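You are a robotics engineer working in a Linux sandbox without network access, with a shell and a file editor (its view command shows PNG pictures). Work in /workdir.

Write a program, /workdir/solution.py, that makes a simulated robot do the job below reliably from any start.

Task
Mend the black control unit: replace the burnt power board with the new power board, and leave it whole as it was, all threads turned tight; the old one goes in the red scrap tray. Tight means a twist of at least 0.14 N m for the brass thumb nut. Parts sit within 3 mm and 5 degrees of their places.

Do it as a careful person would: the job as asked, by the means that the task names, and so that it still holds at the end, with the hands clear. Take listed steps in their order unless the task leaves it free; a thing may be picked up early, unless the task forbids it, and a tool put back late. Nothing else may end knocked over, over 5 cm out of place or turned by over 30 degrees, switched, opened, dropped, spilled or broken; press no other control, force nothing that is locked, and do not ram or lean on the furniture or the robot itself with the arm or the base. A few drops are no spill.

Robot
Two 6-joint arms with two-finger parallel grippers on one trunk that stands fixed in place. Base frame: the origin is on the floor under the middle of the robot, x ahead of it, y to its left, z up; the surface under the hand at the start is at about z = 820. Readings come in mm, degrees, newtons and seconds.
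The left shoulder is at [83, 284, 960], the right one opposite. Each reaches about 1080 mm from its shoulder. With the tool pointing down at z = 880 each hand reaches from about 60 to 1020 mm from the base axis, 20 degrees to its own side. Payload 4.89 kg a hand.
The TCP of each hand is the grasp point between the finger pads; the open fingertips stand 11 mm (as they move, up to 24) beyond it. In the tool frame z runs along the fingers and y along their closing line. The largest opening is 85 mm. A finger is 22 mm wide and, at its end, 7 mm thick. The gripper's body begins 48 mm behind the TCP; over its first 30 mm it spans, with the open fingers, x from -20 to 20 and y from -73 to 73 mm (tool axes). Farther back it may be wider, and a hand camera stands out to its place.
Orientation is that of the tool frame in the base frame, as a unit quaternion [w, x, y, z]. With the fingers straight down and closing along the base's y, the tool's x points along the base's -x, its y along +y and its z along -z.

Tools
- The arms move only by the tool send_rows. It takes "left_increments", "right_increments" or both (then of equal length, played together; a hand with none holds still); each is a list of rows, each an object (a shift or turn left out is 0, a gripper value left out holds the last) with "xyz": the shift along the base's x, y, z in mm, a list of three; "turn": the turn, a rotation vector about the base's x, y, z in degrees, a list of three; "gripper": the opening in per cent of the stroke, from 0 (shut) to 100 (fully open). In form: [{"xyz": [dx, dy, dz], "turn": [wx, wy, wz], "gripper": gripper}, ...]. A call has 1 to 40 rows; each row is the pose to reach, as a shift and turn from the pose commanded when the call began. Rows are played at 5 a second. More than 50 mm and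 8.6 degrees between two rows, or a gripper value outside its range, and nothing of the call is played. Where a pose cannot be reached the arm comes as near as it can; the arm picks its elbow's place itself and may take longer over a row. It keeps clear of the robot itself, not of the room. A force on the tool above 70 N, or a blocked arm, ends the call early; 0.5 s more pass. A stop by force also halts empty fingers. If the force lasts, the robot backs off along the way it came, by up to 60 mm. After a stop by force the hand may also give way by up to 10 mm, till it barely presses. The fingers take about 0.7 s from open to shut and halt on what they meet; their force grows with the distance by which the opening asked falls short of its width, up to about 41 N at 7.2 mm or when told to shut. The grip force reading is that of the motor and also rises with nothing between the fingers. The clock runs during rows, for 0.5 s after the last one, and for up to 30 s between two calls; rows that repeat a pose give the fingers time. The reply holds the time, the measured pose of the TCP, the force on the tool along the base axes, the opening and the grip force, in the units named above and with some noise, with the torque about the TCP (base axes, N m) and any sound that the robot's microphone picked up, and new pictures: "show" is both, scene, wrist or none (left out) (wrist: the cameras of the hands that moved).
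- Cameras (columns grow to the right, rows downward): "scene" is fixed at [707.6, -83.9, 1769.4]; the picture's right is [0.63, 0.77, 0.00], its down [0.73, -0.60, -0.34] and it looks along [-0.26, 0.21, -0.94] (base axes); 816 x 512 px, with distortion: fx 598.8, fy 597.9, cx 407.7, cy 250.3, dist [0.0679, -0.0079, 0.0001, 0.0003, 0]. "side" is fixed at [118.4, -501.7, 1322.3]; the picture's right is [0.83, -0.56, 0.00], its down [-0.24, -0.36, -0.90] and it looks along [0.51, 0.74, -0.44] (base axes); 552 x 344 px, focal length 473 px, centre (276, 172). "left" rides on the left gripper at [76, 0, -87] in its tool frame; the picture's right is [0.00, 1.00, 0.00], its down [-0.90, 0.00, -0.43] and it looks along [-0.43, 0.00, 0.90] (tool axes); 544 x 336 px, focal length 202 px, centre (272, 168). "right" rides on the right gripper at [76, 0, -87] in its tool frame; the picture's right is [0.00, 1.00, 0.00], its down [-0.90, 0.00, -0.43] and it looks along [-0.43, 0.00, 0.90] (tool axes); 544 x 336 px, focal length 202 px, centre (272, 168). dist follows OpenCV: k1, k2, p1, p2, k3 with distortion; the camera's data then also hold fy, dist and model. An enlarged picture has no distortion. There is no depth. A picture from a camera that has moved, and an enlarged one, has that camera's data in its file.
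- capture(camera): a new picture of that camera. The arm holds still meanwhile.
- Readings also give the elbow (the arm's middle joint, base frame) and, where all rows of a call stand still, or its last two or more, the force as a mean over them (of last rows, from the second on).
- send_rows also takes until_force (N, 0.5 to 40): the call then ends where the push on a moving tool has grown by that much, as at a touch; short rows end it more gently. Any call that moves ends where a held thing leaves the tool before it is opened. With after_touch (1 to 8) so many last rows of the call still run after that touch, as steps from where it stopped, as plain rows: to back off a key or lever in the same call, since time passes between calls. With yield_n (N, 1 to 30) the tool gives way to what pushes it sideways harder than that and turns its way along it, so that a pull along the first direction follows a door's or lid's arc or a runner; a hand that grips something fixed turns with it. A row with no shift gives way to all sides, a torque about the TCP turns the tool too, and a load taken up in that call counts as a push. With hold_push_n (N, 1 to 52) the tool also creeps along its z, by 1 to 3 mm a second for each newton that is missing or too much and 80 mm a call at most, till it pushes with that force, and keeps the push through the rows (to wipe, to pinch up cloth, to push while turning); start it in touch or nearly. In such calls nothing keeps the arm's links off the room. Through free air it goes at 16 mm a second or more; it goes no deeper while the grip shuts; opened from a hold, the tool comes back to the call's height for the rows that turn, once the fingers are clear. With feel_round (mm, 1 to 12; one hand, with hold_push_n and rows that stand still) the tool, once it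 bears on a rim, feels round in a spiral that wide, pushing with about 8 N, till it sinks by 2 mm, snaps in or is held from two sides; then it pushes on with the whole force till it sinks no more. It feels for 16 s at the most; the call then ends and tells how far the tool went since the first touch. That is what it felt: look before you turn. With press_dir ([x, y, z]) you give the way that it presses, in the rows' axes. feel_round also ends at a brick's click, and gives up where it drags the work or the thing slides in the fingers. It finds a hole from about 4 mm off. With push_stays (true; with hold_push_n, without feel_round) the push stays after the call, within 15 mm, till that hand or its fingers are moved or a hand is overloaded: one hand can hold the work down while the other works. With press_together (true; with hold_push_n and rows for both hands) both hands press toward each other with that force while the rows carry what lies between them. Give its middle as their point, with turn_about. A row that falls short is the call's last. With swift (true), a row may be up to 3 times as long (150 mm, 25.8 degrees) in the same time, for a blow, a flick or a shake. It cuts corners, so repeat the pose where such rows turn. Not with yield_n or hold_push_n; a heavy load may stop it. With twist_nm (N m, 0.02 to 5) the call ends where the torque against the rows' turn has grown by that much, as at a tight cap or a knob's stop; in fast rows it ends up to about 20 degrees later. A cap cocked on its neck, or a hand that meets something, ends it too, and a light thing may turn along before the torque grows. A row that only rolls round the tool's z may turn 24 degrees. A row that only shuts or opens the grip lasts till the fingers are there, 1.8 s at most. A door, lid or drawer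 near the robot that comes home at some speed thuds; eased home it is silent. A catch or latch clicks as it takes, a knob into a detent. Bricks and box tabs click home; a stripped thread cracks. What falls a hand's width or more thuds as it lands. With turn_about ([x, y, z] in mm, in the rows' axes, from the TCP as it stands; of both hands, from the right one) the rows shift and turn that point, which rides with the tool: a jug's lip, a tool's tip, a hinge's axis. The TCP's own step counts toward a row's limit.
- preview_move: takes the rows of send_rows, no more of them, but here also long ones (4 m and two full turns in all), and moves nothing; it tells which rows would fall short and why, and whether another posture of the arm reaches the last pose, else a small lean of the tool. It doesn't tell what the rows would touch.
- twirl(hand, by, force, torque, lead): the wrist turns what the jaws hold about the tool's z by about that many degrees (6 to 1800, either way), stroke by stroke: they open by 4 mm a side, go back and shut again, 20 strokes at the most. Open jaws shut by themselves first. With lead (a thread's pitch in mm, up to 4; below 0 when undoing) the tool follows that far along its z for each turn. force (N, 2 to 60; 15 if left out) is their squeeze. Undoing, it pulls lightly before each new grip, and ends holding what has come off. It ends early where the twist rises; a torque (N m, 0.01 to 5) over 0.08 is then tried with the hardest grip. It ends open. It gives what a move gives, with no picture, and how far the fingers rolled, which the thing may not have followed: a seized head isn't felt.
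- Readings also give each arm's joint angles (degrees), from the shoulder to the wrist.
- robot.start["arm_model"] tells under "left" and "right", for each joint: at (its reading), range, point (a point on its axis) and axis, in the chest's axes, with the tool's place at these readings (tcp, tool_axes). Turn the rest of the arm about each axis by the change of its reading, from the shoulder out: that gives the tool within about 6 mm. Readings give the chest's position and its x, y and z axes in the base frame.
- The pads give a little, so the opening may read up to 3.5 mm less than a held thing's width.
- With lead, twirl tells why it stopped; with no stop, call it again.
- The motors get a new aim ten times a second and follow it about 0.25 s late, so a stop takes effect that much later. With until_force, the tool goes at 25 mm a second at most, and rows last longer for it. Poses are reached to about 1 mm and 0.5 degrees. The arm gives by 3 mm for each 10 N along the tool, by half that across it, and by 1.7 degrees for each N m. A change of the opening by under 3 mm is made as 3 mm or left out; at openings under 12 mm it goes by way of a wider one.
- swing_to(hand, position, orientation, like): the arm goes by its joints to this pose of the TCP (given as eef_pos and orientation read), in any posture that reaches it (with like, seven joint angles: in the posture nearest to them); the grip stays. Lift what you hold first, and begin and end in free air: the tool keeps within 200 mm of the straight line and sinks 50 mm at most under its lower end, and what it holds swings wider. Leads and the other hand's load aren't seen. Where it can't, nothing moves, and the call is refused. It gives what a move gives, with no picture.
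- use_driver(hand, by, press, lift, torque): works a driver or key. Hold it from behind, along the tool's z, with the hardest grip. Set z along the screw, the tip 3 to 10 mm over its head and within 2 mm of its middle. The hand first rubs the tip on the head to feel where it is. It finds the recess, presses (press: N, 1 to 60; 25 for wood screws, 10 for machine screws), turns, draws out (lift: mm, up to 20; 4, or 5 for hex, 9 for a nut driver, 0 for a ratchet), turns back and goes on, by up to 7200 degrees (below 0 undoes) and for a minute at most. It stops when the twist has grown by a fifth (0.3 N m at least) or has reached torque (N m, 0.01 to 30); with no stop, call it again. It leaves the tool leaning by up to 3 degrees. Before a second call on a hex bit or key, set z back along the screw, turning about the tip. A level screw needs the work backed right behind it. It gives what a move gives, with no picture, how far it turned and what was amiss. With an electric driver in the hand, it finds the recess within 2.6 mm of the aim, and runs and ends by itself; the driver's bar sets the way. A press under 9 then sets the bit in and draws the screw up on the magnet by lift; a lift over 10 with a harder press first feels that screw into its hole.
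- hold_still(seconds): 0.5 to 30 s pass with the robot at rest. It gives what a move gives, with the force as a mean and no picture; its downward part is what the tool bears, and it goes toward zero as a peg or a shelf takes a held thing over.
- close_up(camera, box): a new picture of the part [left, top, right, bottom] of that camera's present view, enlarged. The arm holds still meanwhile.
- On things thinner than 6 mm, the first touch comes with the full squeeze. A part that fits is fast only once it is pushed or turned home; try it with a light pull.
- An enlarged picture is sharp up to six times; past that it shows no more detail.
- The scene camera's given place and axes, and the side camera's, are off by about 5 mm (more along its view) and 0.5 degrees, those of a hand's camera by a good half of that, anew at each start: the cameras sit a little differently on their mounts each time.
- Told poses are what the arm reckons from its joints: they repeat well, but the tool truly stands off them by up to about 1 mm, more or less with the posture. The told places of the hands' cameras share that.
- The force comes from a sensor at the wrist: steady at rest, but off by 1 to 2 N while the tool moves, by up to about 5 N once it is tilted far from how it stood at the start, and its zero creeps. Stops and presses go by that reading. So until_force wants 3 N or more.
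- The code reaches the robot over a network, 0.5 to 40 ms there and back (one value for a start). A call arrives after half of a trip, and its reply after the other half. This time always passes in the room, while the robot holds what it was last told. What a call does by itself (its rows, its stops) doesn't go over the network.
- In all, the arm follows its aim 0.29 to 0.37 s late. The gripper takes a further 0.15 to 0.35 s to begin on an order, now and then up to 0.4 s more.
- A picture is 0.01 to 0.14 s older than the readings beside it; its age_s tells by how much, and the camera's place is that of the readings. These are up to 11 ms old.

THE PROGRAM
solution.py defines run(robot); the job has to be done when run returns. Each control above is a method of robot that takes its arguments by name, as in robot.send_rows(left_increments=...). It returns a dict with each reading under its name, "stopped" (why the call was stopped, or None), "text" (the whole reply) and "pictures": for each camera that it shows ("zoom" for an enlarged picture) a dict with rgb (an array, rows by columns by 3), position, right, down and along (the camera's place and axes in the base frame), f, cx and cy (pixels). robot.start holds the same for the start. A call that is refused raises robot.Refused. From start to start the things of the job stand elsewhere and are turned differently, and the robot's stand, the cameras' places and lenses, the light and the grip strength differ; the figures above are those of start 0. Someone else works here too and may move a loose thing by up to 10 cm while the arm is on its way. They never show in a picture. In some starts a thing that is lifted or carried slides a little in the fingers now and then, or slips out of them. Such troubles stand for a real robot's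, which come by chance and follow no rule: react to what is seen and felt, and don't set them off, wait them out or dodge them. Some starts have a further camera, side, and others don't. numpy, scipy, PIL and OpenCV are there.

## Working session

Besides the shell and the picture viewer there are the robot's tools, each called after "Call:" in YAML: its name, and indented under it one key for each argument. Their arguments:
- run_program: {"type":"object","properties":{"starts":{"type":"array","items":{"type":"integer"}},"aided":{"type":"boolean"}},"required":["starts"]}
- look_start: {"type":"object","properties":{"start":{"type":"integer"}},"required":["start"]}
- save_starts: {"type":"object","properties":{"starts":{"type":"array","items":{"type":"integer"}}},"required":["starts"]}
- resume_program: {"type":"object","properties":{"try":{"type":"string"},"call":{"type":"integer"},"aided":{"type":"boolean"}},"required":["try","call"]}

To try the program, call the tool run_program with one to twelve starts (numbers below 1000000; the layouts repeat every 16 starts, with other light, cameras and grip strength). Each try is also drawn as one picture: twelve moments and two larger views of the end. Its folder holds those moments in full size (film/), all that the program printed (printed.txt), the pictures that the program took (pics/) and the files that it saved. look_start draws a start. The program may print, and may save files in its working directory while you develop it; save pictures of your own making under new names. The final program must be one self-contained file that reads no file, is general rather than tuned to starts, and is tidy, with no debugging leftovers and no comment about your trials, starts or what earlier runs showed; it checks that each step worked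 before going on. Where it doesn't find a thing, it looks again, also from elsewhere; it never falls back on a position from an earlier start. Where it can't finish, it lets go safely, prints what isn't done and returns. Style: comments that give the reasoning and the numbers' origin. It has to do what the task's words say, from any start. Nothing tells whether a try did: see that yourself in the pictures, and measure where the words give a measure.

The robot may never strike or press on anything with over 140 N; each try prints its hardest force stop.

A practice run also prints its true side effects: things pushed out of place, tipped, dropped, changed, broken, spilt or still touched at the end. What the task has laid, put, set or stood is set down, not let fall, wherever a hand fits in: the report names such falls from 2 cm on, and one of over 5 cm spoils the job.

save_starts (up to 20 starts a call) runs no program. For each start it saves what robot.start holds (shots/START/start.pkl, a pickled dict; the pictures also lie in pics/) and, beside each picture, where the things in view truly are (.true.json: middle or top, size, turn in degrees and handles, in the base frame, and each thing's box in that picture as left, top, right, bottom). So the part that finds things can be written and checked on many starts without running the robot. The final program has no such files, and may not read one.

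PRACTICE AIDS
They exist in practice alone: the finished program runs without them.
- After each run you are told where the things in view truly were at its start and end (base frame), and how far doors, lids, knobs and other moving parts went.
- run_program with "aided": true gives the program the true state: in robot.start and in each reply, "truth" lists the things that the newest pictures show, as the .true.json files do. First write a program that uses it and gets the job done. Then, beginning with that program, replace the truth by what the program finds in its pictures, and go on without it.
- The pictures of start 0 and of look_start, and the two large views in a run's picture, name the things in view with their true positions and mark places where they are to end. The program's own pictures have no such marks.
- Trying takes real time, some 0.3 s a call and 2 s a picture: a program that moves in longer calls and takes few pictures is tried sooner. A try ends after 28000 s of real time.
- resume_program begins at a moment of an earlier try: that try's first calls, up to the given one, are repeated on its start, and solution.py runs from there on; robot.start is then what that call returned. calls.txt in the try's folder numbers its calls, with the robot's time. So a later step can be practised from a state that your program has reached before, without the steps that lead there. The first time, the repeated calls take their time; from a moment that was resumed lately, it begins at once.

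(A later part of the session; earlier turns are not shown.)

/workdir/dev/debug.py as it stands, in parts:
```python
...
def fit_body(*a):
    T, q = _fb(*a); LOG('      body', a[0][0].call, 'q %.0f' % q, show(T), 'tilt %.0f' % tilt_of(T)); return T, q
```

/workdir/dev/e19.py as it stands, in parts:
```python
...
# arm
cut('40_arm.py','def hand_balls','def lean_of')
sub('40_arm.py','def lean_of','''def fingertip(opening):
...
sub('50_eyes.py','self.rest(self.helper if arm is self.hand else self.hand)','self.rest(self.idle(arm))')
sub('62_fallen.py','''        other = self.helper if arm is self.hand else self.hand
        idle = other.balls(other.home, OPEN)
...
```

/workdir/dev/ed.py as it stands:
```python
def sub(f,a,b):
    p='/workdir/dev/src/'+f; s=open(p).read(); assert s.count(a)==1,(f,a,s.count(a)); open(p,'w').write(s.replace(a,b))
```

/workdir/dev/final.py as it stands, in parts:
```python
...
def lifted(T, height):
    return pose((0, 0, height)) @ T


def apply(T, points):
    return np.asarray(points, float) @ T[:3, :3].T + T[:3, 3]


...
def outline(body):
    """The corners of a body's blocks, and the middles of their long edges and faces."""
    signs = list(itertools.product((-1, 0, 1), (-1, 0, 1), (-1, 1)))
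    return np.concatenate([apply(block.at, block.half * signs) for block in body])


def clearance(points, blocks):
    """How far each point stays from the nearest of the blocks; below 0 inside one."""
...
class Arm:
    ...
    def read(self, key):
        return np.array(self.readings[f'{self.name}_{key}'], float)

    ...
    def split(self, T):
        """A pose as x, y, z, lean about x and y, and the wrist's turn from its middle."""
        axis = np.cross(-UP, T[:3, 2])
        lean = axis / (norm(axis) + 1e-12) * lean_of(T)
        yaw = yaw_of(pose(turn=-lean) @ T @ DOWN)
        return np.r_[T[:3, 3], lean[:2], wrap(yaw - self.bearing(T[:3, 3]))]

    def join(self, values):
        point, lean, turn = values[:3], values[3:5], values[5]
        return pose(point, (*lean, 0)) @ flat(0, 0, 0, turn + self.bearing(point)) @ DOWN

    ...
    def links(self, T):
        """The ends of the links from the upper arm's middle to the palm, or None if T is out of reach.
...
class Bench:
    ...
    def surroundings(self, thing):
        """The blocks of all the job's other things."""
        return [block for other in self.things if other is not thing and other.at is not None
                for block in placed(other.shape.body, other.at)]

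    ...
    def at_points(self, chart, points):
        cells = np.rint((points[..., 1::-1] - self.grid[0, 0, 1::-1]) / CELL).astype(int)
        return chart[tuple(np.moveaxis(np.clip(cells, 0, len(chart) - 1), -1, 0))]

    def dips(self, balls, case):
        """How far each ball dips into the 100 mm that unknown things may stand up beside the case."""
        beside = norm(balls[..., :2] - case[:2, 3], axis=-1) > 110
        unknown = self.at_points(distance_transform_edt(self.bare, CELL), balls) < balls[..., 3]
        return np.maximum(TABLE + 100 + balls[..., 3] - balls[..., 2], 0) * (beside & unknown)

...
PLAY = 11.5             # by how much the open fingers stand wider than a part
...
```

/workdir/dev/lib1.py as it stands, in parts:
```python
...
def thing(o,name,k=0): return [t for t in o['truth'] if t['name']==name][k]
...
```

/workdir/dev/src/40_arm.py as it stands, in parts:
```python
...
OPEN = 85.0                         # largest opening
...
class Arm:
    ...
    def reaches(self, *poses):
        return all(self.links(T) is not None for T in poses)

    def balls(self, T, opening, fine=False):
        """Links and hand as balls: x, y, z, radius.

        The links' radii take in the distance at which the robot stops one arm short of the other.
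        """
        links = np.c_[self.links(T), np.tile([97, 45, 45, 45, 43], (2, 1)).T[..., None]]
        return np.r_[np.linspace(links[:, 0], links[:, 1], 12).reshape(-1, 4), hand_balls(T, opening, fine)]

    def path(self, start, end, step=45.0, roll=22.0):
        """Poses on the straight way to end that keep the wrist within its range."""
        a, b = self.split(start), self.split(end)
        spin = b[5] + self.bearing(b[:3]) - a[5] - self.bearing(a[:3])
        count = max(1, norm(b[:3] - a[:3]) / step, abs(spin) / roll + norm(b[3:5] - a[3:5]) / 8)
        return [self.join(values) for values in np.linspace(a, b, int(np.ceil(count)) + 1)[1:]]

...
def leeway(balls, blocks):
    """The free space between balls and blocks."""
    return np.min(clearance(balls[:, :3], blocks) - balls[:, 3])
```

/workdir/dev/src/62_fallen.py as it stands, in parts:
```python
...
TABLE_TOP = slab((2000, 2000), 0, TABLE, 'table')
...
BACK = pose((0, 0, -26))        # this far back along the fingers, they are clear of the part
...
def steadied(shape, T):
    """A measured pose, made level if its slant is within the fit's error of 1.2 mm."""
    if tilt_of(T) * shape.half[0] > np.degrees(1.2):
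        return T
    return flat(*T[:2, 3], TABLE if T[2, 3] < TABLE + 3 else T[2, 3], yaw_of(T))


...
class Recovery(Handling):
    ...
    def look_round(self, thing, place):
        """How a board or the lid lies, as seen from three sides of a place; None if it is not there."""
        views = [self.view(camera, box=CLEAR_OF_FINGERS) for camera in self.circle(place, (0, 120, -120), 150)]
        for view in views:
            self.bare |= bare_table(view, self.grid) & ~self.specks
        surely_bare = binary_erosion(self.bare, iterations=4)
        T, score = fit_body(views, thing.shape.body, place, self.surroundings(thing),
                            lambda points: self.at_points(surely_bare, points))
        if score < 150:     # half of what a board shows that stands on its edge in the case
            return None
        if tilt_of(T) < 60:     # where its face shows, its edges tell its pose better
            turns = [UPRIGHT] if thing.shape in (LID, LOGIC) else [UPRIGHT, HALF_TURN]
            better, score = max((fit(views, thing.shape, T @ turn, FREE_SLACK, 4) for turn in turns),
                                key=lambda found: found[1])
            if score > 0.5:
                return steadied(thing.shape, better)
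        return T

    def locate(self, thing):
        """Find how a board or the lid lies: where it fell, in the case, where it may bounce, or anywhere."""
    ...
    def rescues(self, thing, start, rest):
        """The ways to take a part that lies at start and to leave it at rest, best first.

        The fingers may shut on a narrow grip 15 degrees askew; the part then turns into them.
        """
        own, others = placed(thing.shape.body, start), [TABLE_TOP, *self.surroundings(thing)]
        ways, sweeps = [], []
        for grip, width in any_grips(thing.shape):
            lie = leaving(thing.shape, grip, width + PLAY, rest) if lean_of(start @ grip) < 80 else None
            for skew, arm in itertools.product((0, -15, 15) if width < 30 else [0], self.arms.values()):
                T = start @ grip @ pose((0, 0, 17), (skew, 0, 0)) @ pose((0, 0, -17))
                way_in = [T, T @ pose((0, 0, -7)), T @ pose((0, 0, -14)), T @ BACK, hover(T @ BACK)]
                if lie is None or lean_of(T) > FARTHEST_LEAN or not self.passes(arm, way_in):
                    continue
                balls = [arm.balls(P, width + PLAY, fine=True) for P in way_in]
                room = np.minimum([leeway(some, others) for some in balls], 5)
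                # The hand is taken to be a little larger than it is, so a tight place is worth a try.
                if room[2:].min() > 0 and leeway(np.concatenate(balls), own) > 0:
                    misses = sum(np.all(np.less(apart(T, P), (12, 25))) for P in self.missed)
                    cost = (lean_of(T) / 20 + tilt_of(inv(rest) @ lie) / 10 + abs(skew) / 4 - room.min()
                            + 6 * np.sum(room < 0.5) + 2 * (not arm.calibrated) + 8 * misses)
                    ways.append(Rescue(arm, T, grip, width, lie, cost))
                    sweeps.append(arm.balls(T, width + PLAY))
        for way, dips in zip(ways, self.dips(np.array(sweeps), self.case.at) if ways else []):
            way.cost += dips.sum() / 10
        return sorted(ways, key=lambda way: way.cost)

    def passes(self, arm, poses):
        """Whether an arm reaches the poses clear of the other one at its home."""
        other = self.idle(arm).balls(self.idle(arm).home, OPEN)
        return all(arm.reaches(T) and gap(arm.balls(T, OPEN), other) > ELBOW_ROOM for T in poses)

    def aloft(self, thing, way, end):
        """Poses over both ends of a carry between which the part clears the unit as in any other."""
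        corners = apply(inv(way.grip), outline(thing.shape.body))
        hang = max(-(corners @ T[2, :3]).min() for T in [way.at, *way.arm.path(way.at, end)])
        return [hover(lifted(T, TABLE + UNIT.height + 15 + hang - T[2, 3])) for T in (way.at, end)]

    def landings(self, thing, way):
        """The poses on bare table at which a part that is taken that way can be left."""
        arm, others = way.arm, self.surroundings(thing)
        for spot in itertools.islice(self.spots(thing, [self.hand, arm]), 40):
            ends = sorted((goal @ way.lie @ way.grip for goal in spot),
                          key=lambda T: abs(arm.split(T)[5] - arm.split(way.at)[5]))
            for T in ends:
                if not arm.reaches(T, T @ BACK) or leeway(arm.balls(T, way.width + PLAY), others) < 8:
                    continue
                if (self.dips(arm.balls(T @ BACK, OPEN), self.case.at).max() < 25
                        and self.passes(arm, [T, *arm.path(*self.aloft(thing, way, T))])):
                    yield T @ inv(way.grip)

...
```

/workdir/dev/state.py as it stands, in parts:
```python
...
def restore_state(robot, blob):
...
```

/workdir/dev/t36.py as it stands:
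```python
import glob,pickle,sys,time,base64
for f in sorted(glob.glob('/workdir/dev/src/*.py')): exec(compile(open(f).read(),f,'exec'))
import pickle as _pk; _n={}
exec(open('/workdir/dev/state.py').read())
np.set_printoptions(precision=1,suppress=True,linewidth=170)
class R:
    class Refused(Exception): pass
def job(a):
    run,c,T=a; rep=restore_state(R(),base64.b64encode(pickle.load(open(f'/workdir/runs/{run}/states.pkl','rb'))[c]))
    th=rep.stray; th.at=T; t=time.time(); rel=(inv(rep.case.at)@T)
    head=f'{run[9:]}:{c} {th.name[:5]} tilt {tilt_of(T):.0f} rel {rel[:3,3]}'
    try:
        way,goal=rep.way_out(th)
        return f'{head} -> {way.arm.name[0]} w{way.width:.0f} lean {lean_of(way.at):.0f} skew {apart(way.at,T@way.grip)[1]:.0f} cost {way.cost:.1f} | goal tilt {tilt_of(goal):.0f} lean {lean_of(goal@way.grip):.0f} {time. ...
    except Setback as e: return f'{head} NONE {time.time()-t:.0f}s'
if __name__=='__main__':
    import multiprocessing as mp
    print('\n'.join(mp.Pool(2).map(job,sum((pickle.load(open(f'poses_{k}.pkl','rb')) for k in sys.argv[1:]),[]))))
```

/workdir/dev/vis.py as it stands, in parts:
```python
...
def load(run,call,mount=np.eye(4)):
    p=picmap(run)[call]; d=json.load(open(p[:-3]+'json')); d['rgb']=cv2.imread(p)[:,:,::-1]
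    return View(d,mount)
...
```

```bash
cd /workdir; cut -c1-170 runs/034_start5/log.txt | grep -v 'travel\|  fit'; ls runs/034_start5 runs/034_start5/film
```

```text
STEP 212 step
SETBACK 212 dropped
      body 214 q 3860 [ 577.71   22.93  850.27 -167.12  167.21    0.8 ] tilt 166
      look_round new power board [558.45 -68.13] (array([ 577.71,   22.93,  850.27, -167.12,  167.21,    0.8 ]), 166)
      body 220 q 5301 [578.6   25.09 846.69  13.13 178.34   0.01] tilt 178
      look_round new power board [577.71  22.93] (array([578.6 ,  25.09, 846.69,  13.13, 178.34,   0.01]), 178)
      locate new power board [578.6   25.09 846.69  13.13 178.34   0.01] sits False
      way_out new power board right w 58 lean 2 skew 0 cost -4.9 goal [697.  -3.] tilt 180 lean 0
226 t468.5 r lay_flat.shift.feel n13 [578.6  25.8 879.4  -1.6   0.3 163.5] e [-0.1 -0.3 -0.1] 0.31 F [-0.8  0.1  0.5] Mz 0.03 w 69.2  
227 t471.2 r lay_flat.shift.feel n10 [578.6  25.3 853.3  -1.6   0.3 163.5] e [-0.   0.  -0.2] 0.31 F [-0.8 -0.9  0.6] Mz 0.01 w 69.2  
228 t473.5 r lay_flat.shift.set_fingers n2 [578.7  25.6 853.9  -1.4   0.2 163.5] e [0.1 0.3 0.4] 0.43 F [-0.2 -0.5  3.1] Mz 0.0 w 58.0  
229 t475.4 r shift.lift.draw n6 [578.4  25.5 858.7  -1.5   0.2 163.5] e [-0.2  0.2 -0.8] 0.35 F [-0.1 -0.4 -0.5] Mz -0.01 w 58.0  
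230 t477.2 r shift.lift.move n6 [578.5  25.4 889.1  -1.5   0.3 163.5] e [-0.1  0.1 -0.4] 0.36 F [-0.3 -0.1 -0.5] Mz -0.02 w 58.0  
231 t478.5 r lift.rise.move n3 [578.2  25.5 931.9  -1.5   0.3 163.5] e [-0.4  0.2 -0.1] 0.36 F [-0.8 -0.3 -0.6] Mz -0.02 w 58.0  
232 t479.6 r lay_flat.shift.move n2 [578.2  25.5 931.8  -1.5   0.3 163.5] e [-0.4  0.2 -0.2] 0.36 F [-0.6 -0.4 -0.1] Mz -0.03 w 58.0  
233 t481.4 r lay_flat.shift.move n6 [696.8  -3.4 932.5   0.    0.1 141.9] e [-0.2 -0.4  0.5] 0.13 F [-1.  -0.1 -0.9] Mz 0.0 w 58.0  
234 t486.3 r shift.drop_off.feel n26 [697.   -3.5 852.3   0.    0.2 141.9] e [ 0.  -0.5 10.9] 0.24 F [-1.   0.1  0.7] Mz 0.02 w 58.0 stopped in row 22 (right hand): the f
235 t487.8 r lay_flat.shift.set_fingers n2 [697.   -3.5 852.4   0.    0.2 141.9] e [0.  0.  0.1] 0.0 F [-0.7  0.2  0.2] Mz 0.02 w 69.6  
236 t489.5 r recover.lay_flat.shift n5 [697.2  -3.6 877.9   0.    0.1 141.9] e [ 0.1 -0.1 -0.4] 0.11 F [-1.1  0.1  0.6] Mz 0.0 w 69.6  
237 t491.0 r shift.rise.move n4 [696.7  -2.6 932.2   0.    0.2 141.8] e [-0.4  0.9  0.2] 0.0 F [ 0.  -0.1  0.2] Mz -0.01 w 69.6  
      body 239 q 5175 [697.84  -3.45 843.58 -15.72 179.62   0.01] tilt 177
      look_round new power board [696.97  -3.5 ] (array([697.84,  -3.45, 843.58, -15.72, 179.62,   0.01]), 177)
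      locate new power board [697.84  -3.45 843.58 -15.72 179.62   0.01] sits False
      way_out new power board right w 58 lean 52 skew 0 cost 4.3 goal [679.85  14.15] tilt 65 lean 60
245 t525.1 r lay_flat.shift.feel n17 [642.1  13.2 864.8 -14.3 -50.1 138.3] e [-0.4  1.   0.2] 0.23 F [ 0.1 -1.5 -0.2] Mz 0.11 w 69.2  
246 t527.8 r lay_flat.shift.feel n10 [661.4   8.9 853.6 -14.2 -50.4 139.2] e [-0.8  2.3  5. ] 0.52 F [ 0.1 -1.5 -0.3] Mz 0.08 w 69.2  the right forearm leant on something
247 t529.9 r lay_flat.shift.set_fingers n2 [661.6   8.9 854.  -14.1 -50.4 139.3] e [-0.6  2.3  5.4] 0.49 F [-0.2 -2.1  1. ] Mz 0.11 w 58.0  the right forearm leant on som
248 t531.8 r shift.lift.draw n6 [661.9   7.  854.3 -14.1 -50.  139.6] e [-0.3  0.4 -0.3] 0.17 F [ 0.8 -1.3 -0.3] Mz 0.06 w 58.0  the right forearm leant on something, up 
249 t533.6 r shift.lift.move n6 [661.9   6.8 884.3 -14.1 -49.9 139.7] e [-0.3  0.2 -0.3] 0.19 F [-0.2 -1.1 -1.3] Mz 0.04 w 58.0  hardest press of base, trunk or arm so fa
250 t535.1 r lift.rise.move n4 [661.9   6.6 936.9 -14.1 -49.9 139.7] e [-0.3  0.  -0.1] 0.19 F [-0.1 -1.3 -1.3] Mz 0.07 w 58.0  hardest press of base, trunk or arm so far
251 t536.4 r lay_flat.shift.move n3 [662.2   6.6 982.3 -14.1 -49.9 139.7] e [-0.   0.  -0.2] 0.19 F [ 0.  -1.7 -1. ] Mz 0.09 w 58.0  hardest press of base, trunk or arm s
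252 t540.3 r lay_flat.shift.move n16 [692.9   1.5 982.9  42.4  42.3 111.3] e [-0.   0.4  0.4] 0.22 F [ 1.6 -0.4 -1.7] Mz 0.2 w 58.0  hardest press of base, trunk or arm s
253 t545.9 r shift.drop_off.feel n27 [693.2   1.9 891.1  42.3  42.2 111.4] e [0.3 0.8 6.6] 0.26 F [ 1.4 -0.5 -0.6] Mz 0.17 w 58.0 stopped in row 25 (right hand): the forc
254 t547.3 r lay_flat.shift.set_fingers n2 [693.2   1.9 891.1  42.3  42.2 111.4] e [0. 0. 0.] 0.0 F [ 1.5 -0.4 -1.3] Mz 0.18 w 70.0  hardest press of base, trunk or arm s
255 t549.0 r recover.lay_flat.shift n5 [709.2 -14.6 904.4  42.3  42.2 113.1] e [ 0.1 -0.6  0.2] 0.0 F [ 1.2  0.5 -1.4] Mz 0.22 w 70.0  hardest press of base, trunk or arm
256 t550.5 r shift.rise.move n4 [709.1 -14.6 956.   42.5  42.1 112.9] e [ 0.  -0.6 -0.4] 0.2 F [ 0.8 -0.7 -1.6] Mz 0.08 w 70.0  hardest press of base, trunk or arm so far
      body 258 q 4191 [688.4    5.64 821.88 132.     0.64   0.86] tilt 1
      look_round new power board [680.23  14.92] (array([688.07,   5.7 , 820.  , 132.11,   0.  ,   0.  ]), 0)
      locate new power board [688.07   5.7  820.   132.11   0.     0.  ] sits False
runs/034_start5:
calls.txt
film
film.png
fits.pkl
log.txt
pics
printed.txt
solution.py

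runs/034_start5/film:
00_0s.png
01_29s.png
02_53s.png
03_80s.png
04_113s.png
05_145s.png
06_176s.png
07_234s.png
08_293s.png
09_365s.png
10_465s.png
11_559s.png
```

```bash
cd /workdir; grep -E '^(246|247|248|249) ' runs/034_start5/log.txt | cut -c130-400; grep -iE 'lean|press' runs/034_start5/printed.txt runs/034_start5/calls.txt | head -5; grep -l 'leant' runs/*/log.txt; cd dev; cat > t38.py <<'EOF'
exec(open('t36.py').read().split('def job')[0])
rep=restore_state(R(),base64.b64encode(pickle.load(open(f'/workdir/runs/031_start5/states.pkl','rb'))[212]))
h=rep.hand; T=h.join(np.array([661.4,8.9,853.6,-14.2,-50.4,139.2])); print(h.base); print(h.links(T).reshape(5,6)); print([(t.name,t.at[:3,3]) for t in rep.things])
EOF
python t38.py
```

```text
9.2  the right forearm leant on something, up to 35 N hardest press of base, trunk or arm so far: 35 N
11 w 58.0  the right forearm leant on something, up to 38 N hardest press of base, trunk or arm so far: 37 N
the right forearm leant on something, up to 25 N hardest press of base, trunk or arm so far: 37 N
hardest press of base, trunk or arm so far: 37 N
runs/034_start5/log.txt
[  59.9 -420.   959.9]
[[ 100.1 -217.2 1106.3  223.3 -124.7 1252.8]
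 [ 306.1 -235.  1252.8  494.6  -93.5  939.5]
 [ 506.6 -109.5  939.5  414.1   13.7  939.5]
 [ 401.5    4.2  927.2  476.9   60.9 1001.4]
 [ 461.7   65.2 1013.6  592.8   28.2  908.6]]
[('control unit', array([573. , -93.6, 820. ])), ('scrap tray', array([412.7,   6.1, 820. ])), ('new power board', array([558.4, -68.1, 820. ])), ('burnt power board', array([413.8,   6.7, 824. ])), ('logic board', array([577.3,  41.7, 820. ])), ('lid', array([ 765.7, -137.6,  820. ])), ('first thumb nut', array([ 663.8, -194.4,  820. ])), ('second thumb nut', array([477.9,  89.8, 820. ]))]
```

View /workdir/runs/034_start5/film/11_559s.png

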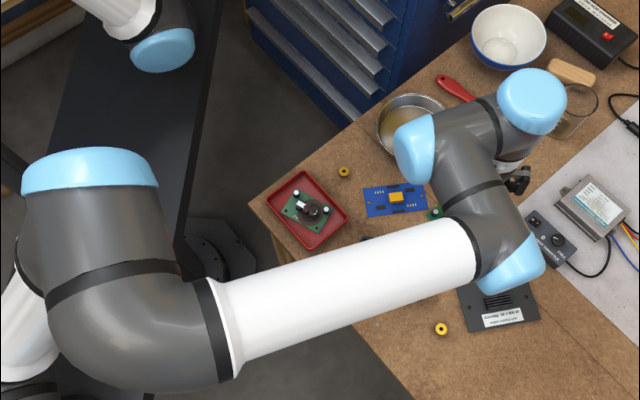

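```bash
cd /workdir/dev; export OMP_NUM_THREADS=1; python - <<'EOF'
from ed import sub
sub('40_arm.py','''        The links' radii take in the distance at which the robot stops one arm short of the other.
        """
        links = np.c_[self.links(T), np.tile([97, 45, 45, 45, 43], (2, 1)).T[..., None]]
''','''        The links' radii take in the distance at which the robot stops one arm short of the other.
        Nothing stops them short of the room, so with fine they are taken far wider at the wrist.
        """
        radii = (97, 85, 70, 60, 43) if fine else (97, 45, 45, 45, 43)
        links = np.c_[self.links(T), np.tile(radii, (2, 1)).T[..., None]]
''')
sub('62_fallen.py','sweeps.append(arm.balls(T, width + PLAY))','sweeps.append(balls[0])')
sub('62_fallen.py','''                if not arm.reaches(T, T @ BACK) or leeway(arm.balls(T, way.width + PLAY), others) < 8:
                    continue
                if (self.dips(arm.balls(T @ BACK, OPEN), self.case.at).max() < 25
                        and self.passes(arm, [T, *arm.path(*self.aloft(thing, way, T))])):
''','''                if not arm.reaches(T, T @ BACK):
                    continue
                balls = arm.balls(T, way.width + PLAY, fine=True)
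                if (leeway(balls, others) > 10 and leeway(balls, [TABLE_TOP]) > 2
                        and self.dips(balls, self.case.at).max() < 25
                        and self.passes(arm, [T, *arm.path(*self.aloft(thing, way, T))])):
''')
sub('62_fallen.py','''        T, score = fit_body(views, thing.shape.body, place, self.surroundings(thing),
                            lambda points: self.at_points(surely_bare, points))
''','''        body, others = thing.shape.body, self.surroundings(thing)
        T, score = fit_body(views, body, place, others, lambda points: self.at_points(surely_bare, points))
''')
sub('62_fallen.py','''                return steadied(thing.shape, better)
        return T
''','''                return steadied(thing.shape, better)
        # Colours tell its distance least well, but it rests on something.
        return lifted(T, -np.clip(clearance(apply(T, outline(body)), [TABLE_TOP, *others]).min(), 0, 6))
''')
EOF
python t36.py 031 | grep -v 'w19\|w42'; sh build.sh "dev/state.py dev/x_res.py"
```

```text
11:360 new p tilt 178 rel [ -6.1 110.7  24.9] -> r w58 lean 2 skew 0 cost -4.9 | goal tilt 180 lean 0 4s
209:248 new p tilt 171 rel [ -33.4 -119.6   27.3] -> r w58 lean 9 skew 0 cost -4.6 | goal tilt 180 lean 0 13s
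213:216 new p tilt 53 rel [-9.8 -2.4 28.8] -> r w4 lean 37 skew 0 cost 0.4 | goal tilt 30 lean 60 2s
5:212 new p tilt 178 rel [ -9.4 117.1  25.6] -> r w58 lean 2 skew 0 cost -4.9 | goal tilt 180 lean 0 4s
7:215 new p tilt 113 rel [ 9.5 -5.8 31.4] -> r w4 lean 23 skew 0 cost -0.8 | goal tilt 30 lean 60 1s
9:217 new p tilt 135 rel [ 25.3 142.4  22.6] -> r w4 lean 30 skew 15 cost 3.2 | goal tilt 30 lean 60 2s
2379 solution.py
```

Call:
resume_program:
  try: "031_start5"
  call: 212

```text
start 5: the program ran to its end; ended at 554 s after 50 calls; force stops 0; side effects: none; picture: runs/035_start5/film.png
truly, at the start (base frame, mm): control unit case middle [579.0, -96.0, 850.0], turned -7.0 degrees; new power board middle [703.0, -21.0, 831.0], turned -77.0 degrees; control unit lid middle [572.0, -95.0, 870.0], turned -7.0 degrees; brass thumb nut middle [521.0, -89.0, 875.0], turned -7.0 degrees; brass thumb nut middle [624.0, -101.0, 875.0], turned -7.0 degrees; ctl scrap top [413.0, 5.0, 824.0], turned -45.0 degrees; steel parts dish middle [608.0, 184.0, 841.0], turned -45.0 degrees; red scrap tray middle [413.0, 5.0, 831.0], turned -45.0 degrees; soft paint brush middle [749.0, 255.0, 828.0], turned -37.0 degrees; clear glass fuse middle [751.0, 47.0, 825.0], turned -33.0 degrees; smoky glass fuse middle [770.0, 79.0, 825.0], turned -59.0 degrees
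truly, at the end (base frame, mm): control unit case middle [579.0, -95.0, 850.0], turned -7.0 degrees; new power board middle [709.0, -13.0, 831.0], turned 142.0 degrees; control unit lid middle [766.0, -138.0, 829.0], turned 15.0 degrees; blue logic board middle [581.0, 44.0, 827.0], turned 13.0 degrees; brass thumb nut middle [478.0, 89.0, 828.0], turned 24.0 degrees; brass thumb nut middle [664.0, -195.0, 828.0], turned -28.0 degrees; burnt power board middle [413.0, 6.0, 835.0], turned -26.0 degrees; ctl scrap top [413.0, 5.0, 824.0], turned -45.0 degrees; clear glass fuse middle [751.0, 47.0, 825.0], turned -33.0 degrees; power lock switch middle [830.0, 9.0, 853.0], turned to -13.0 degrees (shut -13.0, open 13.0); smoky glass fuse middle [770.0, 79.0, 825.0], turned -59.0 degrees; throttle knob middle [865.0, -26.0, 860.0], turned to 0.0 degrees (shut 0.0, open 230.0); test throttle box middle [852.0, -17.0, 834.0], turned -45.0 degrees; steel parts dish middle [608.0, 184.0, 841.0], turned -45.0 degrees; throttle lead middle [940.0, -52.0, 827.0]; spare motor controller middle [940.0, 50.0, 838.0], turned -45.0 degrees
truly, parts that move: power lock switch turns from -13 (shut) to 13 (open) degrees: -13 at the start, -13 to -13 on the way, -13 at the end; throttle knob turns from 0 (shut) to 230 (open) degrees: 0 at the start, 0 to 0 on the way, 0 at the end
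Trying again: dropped.
OK [709.01 -12.18 820.   141.67   0.     0.  ] False
```

Call:
resume_program:
  try: "031_start7"
  call: 215

```text
start 7: the program ran to its end; ended at 472 s after 29 calls; force stops 0; side effects: none; picture: runs/036_start7/film.png
truly, at the start (base frame, mm): control unit case middle [694.0, -164.0, 850.0], turned -108.0 degrees; new power board middle [598.0, -33.0, 831.0], turned -126.0 degrees; control unit lid middle [696.0, -158.0, 870.0], turned -108.0 degrees; brass thumb nut middle [711.0, -108.0, 875.0], turned -108.0 degrees; brass thumb nut middle [680.0, -207.0, 875.0], turned -108.0 degrees; ctl scrap top [482.0, 52.0, 824.0], turned -54.0 degrees; steel parts dish middle [608.0, 184.0, 841.0], turned -45.0 degrees; red scrap tray middle [482.0, 52.0, 831.0], turned -54.0 degrees; clear glass fuse middle [751.0, 46.0, 825.0], turned -33.0 degrees; smoky glass fuse middle [770.0, 79.0, 825.0], turned -59.0 degrees; soft paint brush middle [750.0, 255.0, 828.0], turned -37.0 degrees; power lock switch middle [830.0, 8.0, 853.0], turned to -13.0 degrees (shut -13.0, open 13.0); throttle knob middle [865.0, -26.0, 860.0], turned to 0.0 degrees (shut 0.0, open 230.0)
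truly, at the end (base frame, mm): control unit case middle [704.0, -171.0, 850.0], turned -104.0 degrees; new power board middle [560.0, -96.0, 831.0], turned 136.0 degrees; control unit lid middle [766.0, -312.0, 829.0], turned -165.0 degrees; blue logic board middle [838.0, -168.0, 827.0], turned -105.0 degrees; brass thumb nut middle [749.0, -42.0, 828.0], turned -125.0 degrees; brass thumb nut middle [640.0, -273.0, 828.0], turned -165.0 degrees; burnt power board middle [481.0, 52.0, 835.0], turned -72.0 degrees; ctl scrap top [482.0, 52.0, 824.0], turned -54.0 degrees; red scrap tray middle [482.0, 52.0, 831.0], turned -54.0 degrees; clear glass fuse middle [751.0, 46.0, 825.0], turned -33.0 degrees; smoky glass fuse middle [770.0, 79.0, 825.0], turned -59.0 degrees; power lock switch middle [830.0, 8.0, 853.0], turned to -13.0 degrees (shut -13.0, open 13.0); steel parts dish middle [608.0, 184.0, 841.0], turned -45.0 degrees; throttle knob middle [865.0, -26.0, 860.0], turned to 0.0 degrees (shut 0.0, open 230.0); test throttle box middle [852.0, -18.0, 834.0], turned -45.0 degrees; throttle lead middle [940.0, -53.0, 827.0]
truly, parts that move: power lock switch turns from -13 (shut) to 13 (open) degrees: -13 at the start, -13 to -13 on the way, -13 at the end; throttle knob turns from 0 (shut) to 230 (open) degrees: 0 at the start, 0 to 0 on the way, 0 at the end
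Trying again: dropped.
Trying again: the right arm did not get where it was sent (None).
OK [559.74 -96.05 820.   135.92   0.     0.  ] False
```

Call:
resume_program:
  try: "031_start9"
  call: 217

```text
start 9: the program ran to its end; ended at 1361 s after 333 calls; force stops 0; side effects: none; picture: runs/037_start9/film.png
truly, at the start (base frame, mm): control unit case middle [747.0, -153.0, 850.0], turned -106.0 degrees; new power board middle [646.0, -1.0, 831.0], turned 38.0 degrees; control unit lid middle [749.0, -147.0, 870.0], turned -106.0 degrees; brass thumb nut middle [764.0, -97.0, 875.0], turned -106.0 degrees; brass thumb nut middle [735.0, -197.0, 875.0], turned -106.0 degrees; ctl scrap top [735.0, 141.0, 824.0], turned -96.0 degrees; red scrap tray middle [735.0, 141.0, 831.0], turned -96.0 degrees; throttle knob middle [943.0, -180.0, 860.0], turned to 0.0 degrees (shut 0.0, open 230.0)
truly, at the end (base frame, mm): control unit case middle [749.0, -155.0, 850.0], turned -106.0 degrees; new power board middle [874.0, -208.0, 836.0], turned -108.0 degrees; control unit lid middle [712.0, -316.0, 829.0], turned -105.0 degrees; blue logic board middle [847.0, -239.0, 827.0], turned -105.0 degrees; brass thumb nut middle [796.0, -30.0, 828.0], turned -144.0 degrees; brass thumb nut middle [633.0, -213.0, 828.0], turned -117.0 degrees; burnt power board middle [734.0, 140.0, 835.0], turned -78.0 degrees; ctl scrap top [735.0, 141.0, 824.0], turned -96.0 degrees
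truly, parts that move: throttle knob turns from 0 (shut) to 230 (open) degrees: 0 at the start, 0 to 0 on the way, 0 at the end; power lock switch turns from -13 (shut) to 13 (open) degrees: -13 at the start, -13 to -13 on the way, -13 at the end
Trying again: dropped.
Trying again: the new power board is nowhere to be seen.
Trying again: the new power board is nowhere to be seen.
FAILED the new power board is nowhere to be seen
```

```bash
cd /workdir; cut -c1-190 runs/036_start7/log.txt | grep -v 'travel\|  fit'; echo; grep -v 'travel\|  fit\|seek' runs/037_start9/log.txt | cut -c1-150 | head -24; grep -c leant runs/03[567]*/log.txt
```

```text
STEP 215 step
SETBACK 215 dropped
      body 217 q 540 [ 689.88 -169.13  848.07   55.85   99.17   -0.15] tilt 99
      look_round new power board [ 662.63 -154.73] (array([ 689.88, -169.13,  848.07,   55.85,   99.17,   -0.15]), 99)
      locate new power board [ 689.88 -169.13  848.07   55.85   99.17   -0.15] sits False
      way_out new power board right w 4 lean 9 skew 0 cost -1.5 goal [562.25 -95.75] tilt 30 lean 60
223 t434.4 r lay_flat.shift.feel n6 [ 700.2 -176.7  913.8    5.2    7.5   45.8] e [-0.  -0.3 -0.1] 0.54 F [-0.2 -0.3  1. ] Mz -0.01 w 15.2  
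224 t437.1 r lay_flat.shift.feel n10 [ 696.7 -174.2  887.9    5.2    7.5   45.6] e [-0.1 -0.2 -0.3] 0.54 F [ 0.1 -0.1  0. ] Mz 0.0 w 15.2  
225 t438.5 r lay_flat.shift.set_fingers n2 [ 696.7 -173.7  891.     5.3    7.8   46.2] e [-0.1  0.3  2.8] 0.33 F [-0.9  1.6  7.4] Mz 0.0 w 4.8  
226 t440.4 r shift.lift.draw n6 [ 697.1 -174.2  893.9    5.2    7.6   46.1] e [ 0.3 -0.2 -0.3] 0.15 F [ 0.  -0.8 -1.5] Mz -0.05 w 4.4  
227 t442.2 r shift.lift.move n6 [ 696.8 -174.   924.     5.3    7.7   46.1] e [-0.   0.  -0.2] 0.26 F [-0.2  0.1 -0.5] Mz -0.02 w 4.4  
228 t443.3 r lift.rise.move n2 [ 696.8 -174.1  932.4    5.2    7.6   46.1] e [-0.  -0.1  0.4] 0.15 F [ 0.1 -0.3 -0.3] Mz -0.03 w 4.4  
229 t444.6 r lay_flat.shift.move n3 [ 696.5 -174.1  979.     5.3    7.5   46.1] e [-0.3 -0.1 -0.6] 0.07 F [ 1.1 -0.2 -0.7] Mz 0.0 w 4.4  
230 t447.8 r lay_flat.shift.move n13 [586.3 -71.2 979.9 -42.7  42.3 -66.4] e [-0.4  0.1  0.3] 0.36 F [ 0.1 -0.3  0.4] Mz -0.07 w 4.4  
231 t454.8 r shift.drop_off.feel n33 [586.2 -71.5 855.2 -42.8  42.5 -66.1] e [-0.5 -0.2  4.5] 0.41 F [ 0.6 -0.8 -0.3] Mz -0.16 w 4.4 stopped in row 32 (right hand): the force on the tool cha
232 t456.3 r lay_flat.shift.set_fingers n2 [586.2 -71.4 855.2 -42.8  42.5 -66.1] e [0.  0.1 0. ] 0.0 F [ 0.8 -0.6 -0.5] Mz -0.16 w 15.9  
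233 t458.0 r recover.lay_flat.shift n5 [602.5 -55.2 868.7 -42.7  42.3 -66.9] e [0.4 0.3 0.6] 0.28 F [ 0.8 -1.3  0.3] Mz -0.19 w 15.9  
234 t459.4 r shift.rise.move n5 [601.2 -56.3 935.5 -42.7  42.2 -67. ] e [ -0.9  -0.8 -22.4] 0.36 F [ 0.6 -0.9  1.1] Mz -0.15 w 15.9  right hand out of reach, approached as far as the arm can
235 t460.3 r shift.rise.move n2 [600.4 -57.5 940.6 -42.7  42.3 -66.8] e [ -1.7  -2.  -17.3] 0.28 F [ 0.3 -1.1  0.5] Mz -0.17 w 15.9  right hand out of reach, approached as far as the arm can
236 t461.2 r shift.rise.move n2 [599.3 -57.1 944.5 -42.7  42.2 -67. ] e [ -2.8  -1.6 -13.4] 0.36 F [ 0.3 -0.5  0.5] Mz -0.11 w 15.9  right hand out of reach, approached as far as the arm can
SETBACK 236 the right arm did not get where it was sent (None)
237 t462.6 r recover.let_go.set_fingers n2 [600.1 -57.8 944.3 -42.7  42.2 -66.9] e [ 0.8 -0.7 -0.2] 0.0 F [ 0.3 -1.1  0.1] Mz -0.17 w 22.8  
238 t463.8 r let_go.rise.move n2 [598.3 -58.3 957.1 -42.3  41.8 -66.8] e [-1.  -1.2  0. ] 0.58 F [-0.1 -0.6  0.7] Mz -0.06 w 22.8  
      body 240 q 4439 [559.53 -95.91 821.25 135.06   0.34   1.63] tilt 2
      look_round new power board [561.8 -96.1] (array([559.74, -96.05, 820.  , 135.92,   0.  ,   0.  ]), 0)
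      locate new power board [559.74 -96.05 820.   135.92   0.     0.  ] sits False

STEP 217 step
SETBACK 217 dropped
      body 219 q 1234 [ 882.06 -210.51  843.3  -107.65  134.83   -0.6 ] tilt 135
      look_round new power board [ 768.51 -170.73] (array([ 882.06, -210.51,  843.3 , -107.65,  134.83,   -0.6 ]), 135)
      body 225 q 0 [728.58 -45.72 856.26 153.89 -18.98  44.84] tilt 49
      look_round new power board [ 882.06 -210.51] None
      body 231 q 767 [ 883.36 -210.48  841.85 -107.52  135.72    0.02] tilt 136
      look_round new power board [ 751.78 -149.1 ] (array([ 883.36, -210.48,  841.85, -107.52,  135.72,    0.02]), 136)
      body 237 q 0 [ 691.56 -111.92  868.66 -134.57  -11.14   -0.62] tilt 11
      look_round new power board [ 883.36 -210.48] None
      body 243 q 0 [763.12   4.88 867.73 169.45 -40.71  56.39] tilt 69
      look_round new power board [ 908.51 -170.73] None
      body 249 q 160 [ 857.13 -207.77  866.99   35.38 -139.61   12.78] tilt 134
      look_round new power board [768.51 -30.73] (array([ 857.13, -207.77,  865.78,   35.38, -139.61,   12.78]), 134)
      body 255 q -233 [ 875.69 -202.82  865.19  -75.53 -121.34  -27.6 ] tilt 106
      look_round new power board [ 857.13 -207.77] None
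      body 261 q 0 [808.39   9.21 837.29 -68.85  -5.79   9.68] tilt 11
      look_round new power board [ 628.51 -170.73] None
      body 267 q 42 [ 855.73 -205.77  870.5    72.43   79.51   46.84] tilt 89
      look_round new power board [ 768.51 -310.73] None
282 t668.9 r search.rest.move n12 [ 400.  -419.1 1169.7    0.4    0.    -0.1] e [ 0.   0.9 -0.2] 0.36 F [0.6 0.4 0. ] Mz 0.0 w 85.2  
293 t684.1 r search.rest.move n8 [ 399.  -419.3 1170.     0.4    0.    -0. ] e [-1.   0.7  0.1] 0.36 F [ 0.5  0.5 -0.1] Mz -0.01 w 85.2  
304 t701.0 r search.rest.move n13 [ 399.8 -418.9 1169.6    0.4    0.2    0.1] e [-0.2  1.1 -0.3] 0.48 F [ 0.3  0.4 -0.2] Mz -0.01 w 85.2  
317 t717.7 l search.rest.move n12 [ 399.8  419.1 1169.    -0.1   -0.     0.1] e [-0.2 -0.9 -0.9] 0.12 F [1.  0.2 0. ] Mz -0.02 w 85.2  
runs/035_start5/log.txt:0
runs/036_start7/log.txt:0
runs/037_start9/log.txt:0
```

```bash
cd /workdir/dev; cat > t39.py <<'EOF'
exec(open('/workdir/dev/vis.py').read())
run=sys.argv[1]; pics=sorted(glob.glob(f'/workdir/runs/{run}/pics/*_zoom.png'),key=lambda p:int(os.path.basename(p).split('_')[0]))
a,b=int(sys.argv[2]),int(sys.argv[3]); ims=[cv2.resize(cv2.imread(p),(480,267)) for p in pics[a:b]]
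while len(ims)%3: ims.append(ims[0]*0)
cv2.imwrite('a.png',np.vstack([np.hstack(ims[i:i+3]) for i in range(0,len(ims),3)])); print(len(pics),pics[0])
EOF
python t39.py 037_start9 0 6; grep -n "CASE\|DROP" ../runs/031_start7/log.txt | cut -c1-150 | tail -5
```

```text
192 /workdir/runs/037_start9/pics/259_zoom.png
148:      fit 140 find_case.find.confirm CASE q 0.81 [ 693.75 -158.07  820.1  -107.62   -0.02    0.  ] d [-0.03 -0.28  0.1   0.08 -0.02  0.  ]
183:      fit 170 find_case.find.confirm CASE q 0.81 [ 693.58 -157.83  820.16 -107.61   -0.01    0.01] d [-0.17 -0.24  0.16  0.01 -0.01  0.01]
217:      fit 197 find_case.find.confirm CASE q 0.75 [ 693.22 -157.93  820.13 -107.6    -0.01    0.01] d [ 0.2  -0.31  0.13  0.01 -0.01  0.01]
240:DROP 212 new power board [  6.21 -30.12 -24.29]
```

View /workdir/dev/a.png

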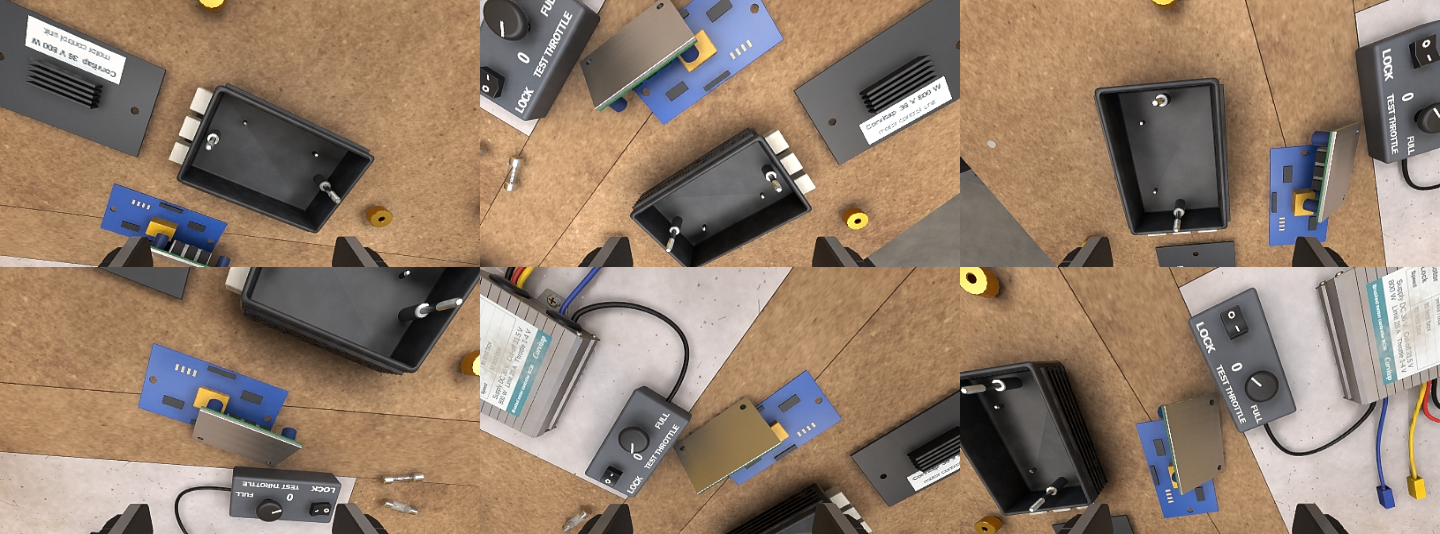

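```bash
cd /workdir/dev; cat > t40.py <<'EOF'
exec(open('/workdir/dev/vis.py').read())
ims=[]
for run,ks in (('037_start9',(1,3,4,5)),('035_start5',(3,4))):
    pics=sorted(glob.glob(f'/workdir/runs/{run}/pics/*_zoom.png'),key=lambda p:int(os.path.basename(p).split('_')[0]))
    for k in ks:
        im=cv2.imread(pics[k]); grey=np.log(np.float32(im).mean(-1)+8); B=lambda a,s:cv2.GaussianBlur(a,(0,0),s)
        grain=B(abs(B(grey,1)-B(grey,2.5)),2.5); r=grain/np.percentile(grain,40)
        o=im.copy(); s=np.clip((0.65-r)/0.25,0,1); o[...,1]=o[...,1]*(1-s)+255*s; o[...,2]=o[...,2]*(1-s); ims.append(cv2.resize(o,(480,267))); print(im.shape,np.percentile(grain,[5,25,40,60]).round(4)*1000)
cv2.imwrite('a.png',np.vstack([np.hstack(ims[i:i+3]) for i in range(0,len(ims),3)]))
EOF
python t40.py
```

```text
(336, 544, 3) [ 2.3 12.8 16.8 23.6]
(336, 544, 3) [ 3.4 11.9 15.5 20.2]
(336, 544, 3) [ 2.7 11.8 16.1 23.1]
(336, 544, 3) [ 3.1 11.2 16.2 27.8]
(336, 544, 3) [ 4.2 13.3 16.4 22. ]
(336, 544, 3) [ 4.2 12.1 15.4 20.3]
```

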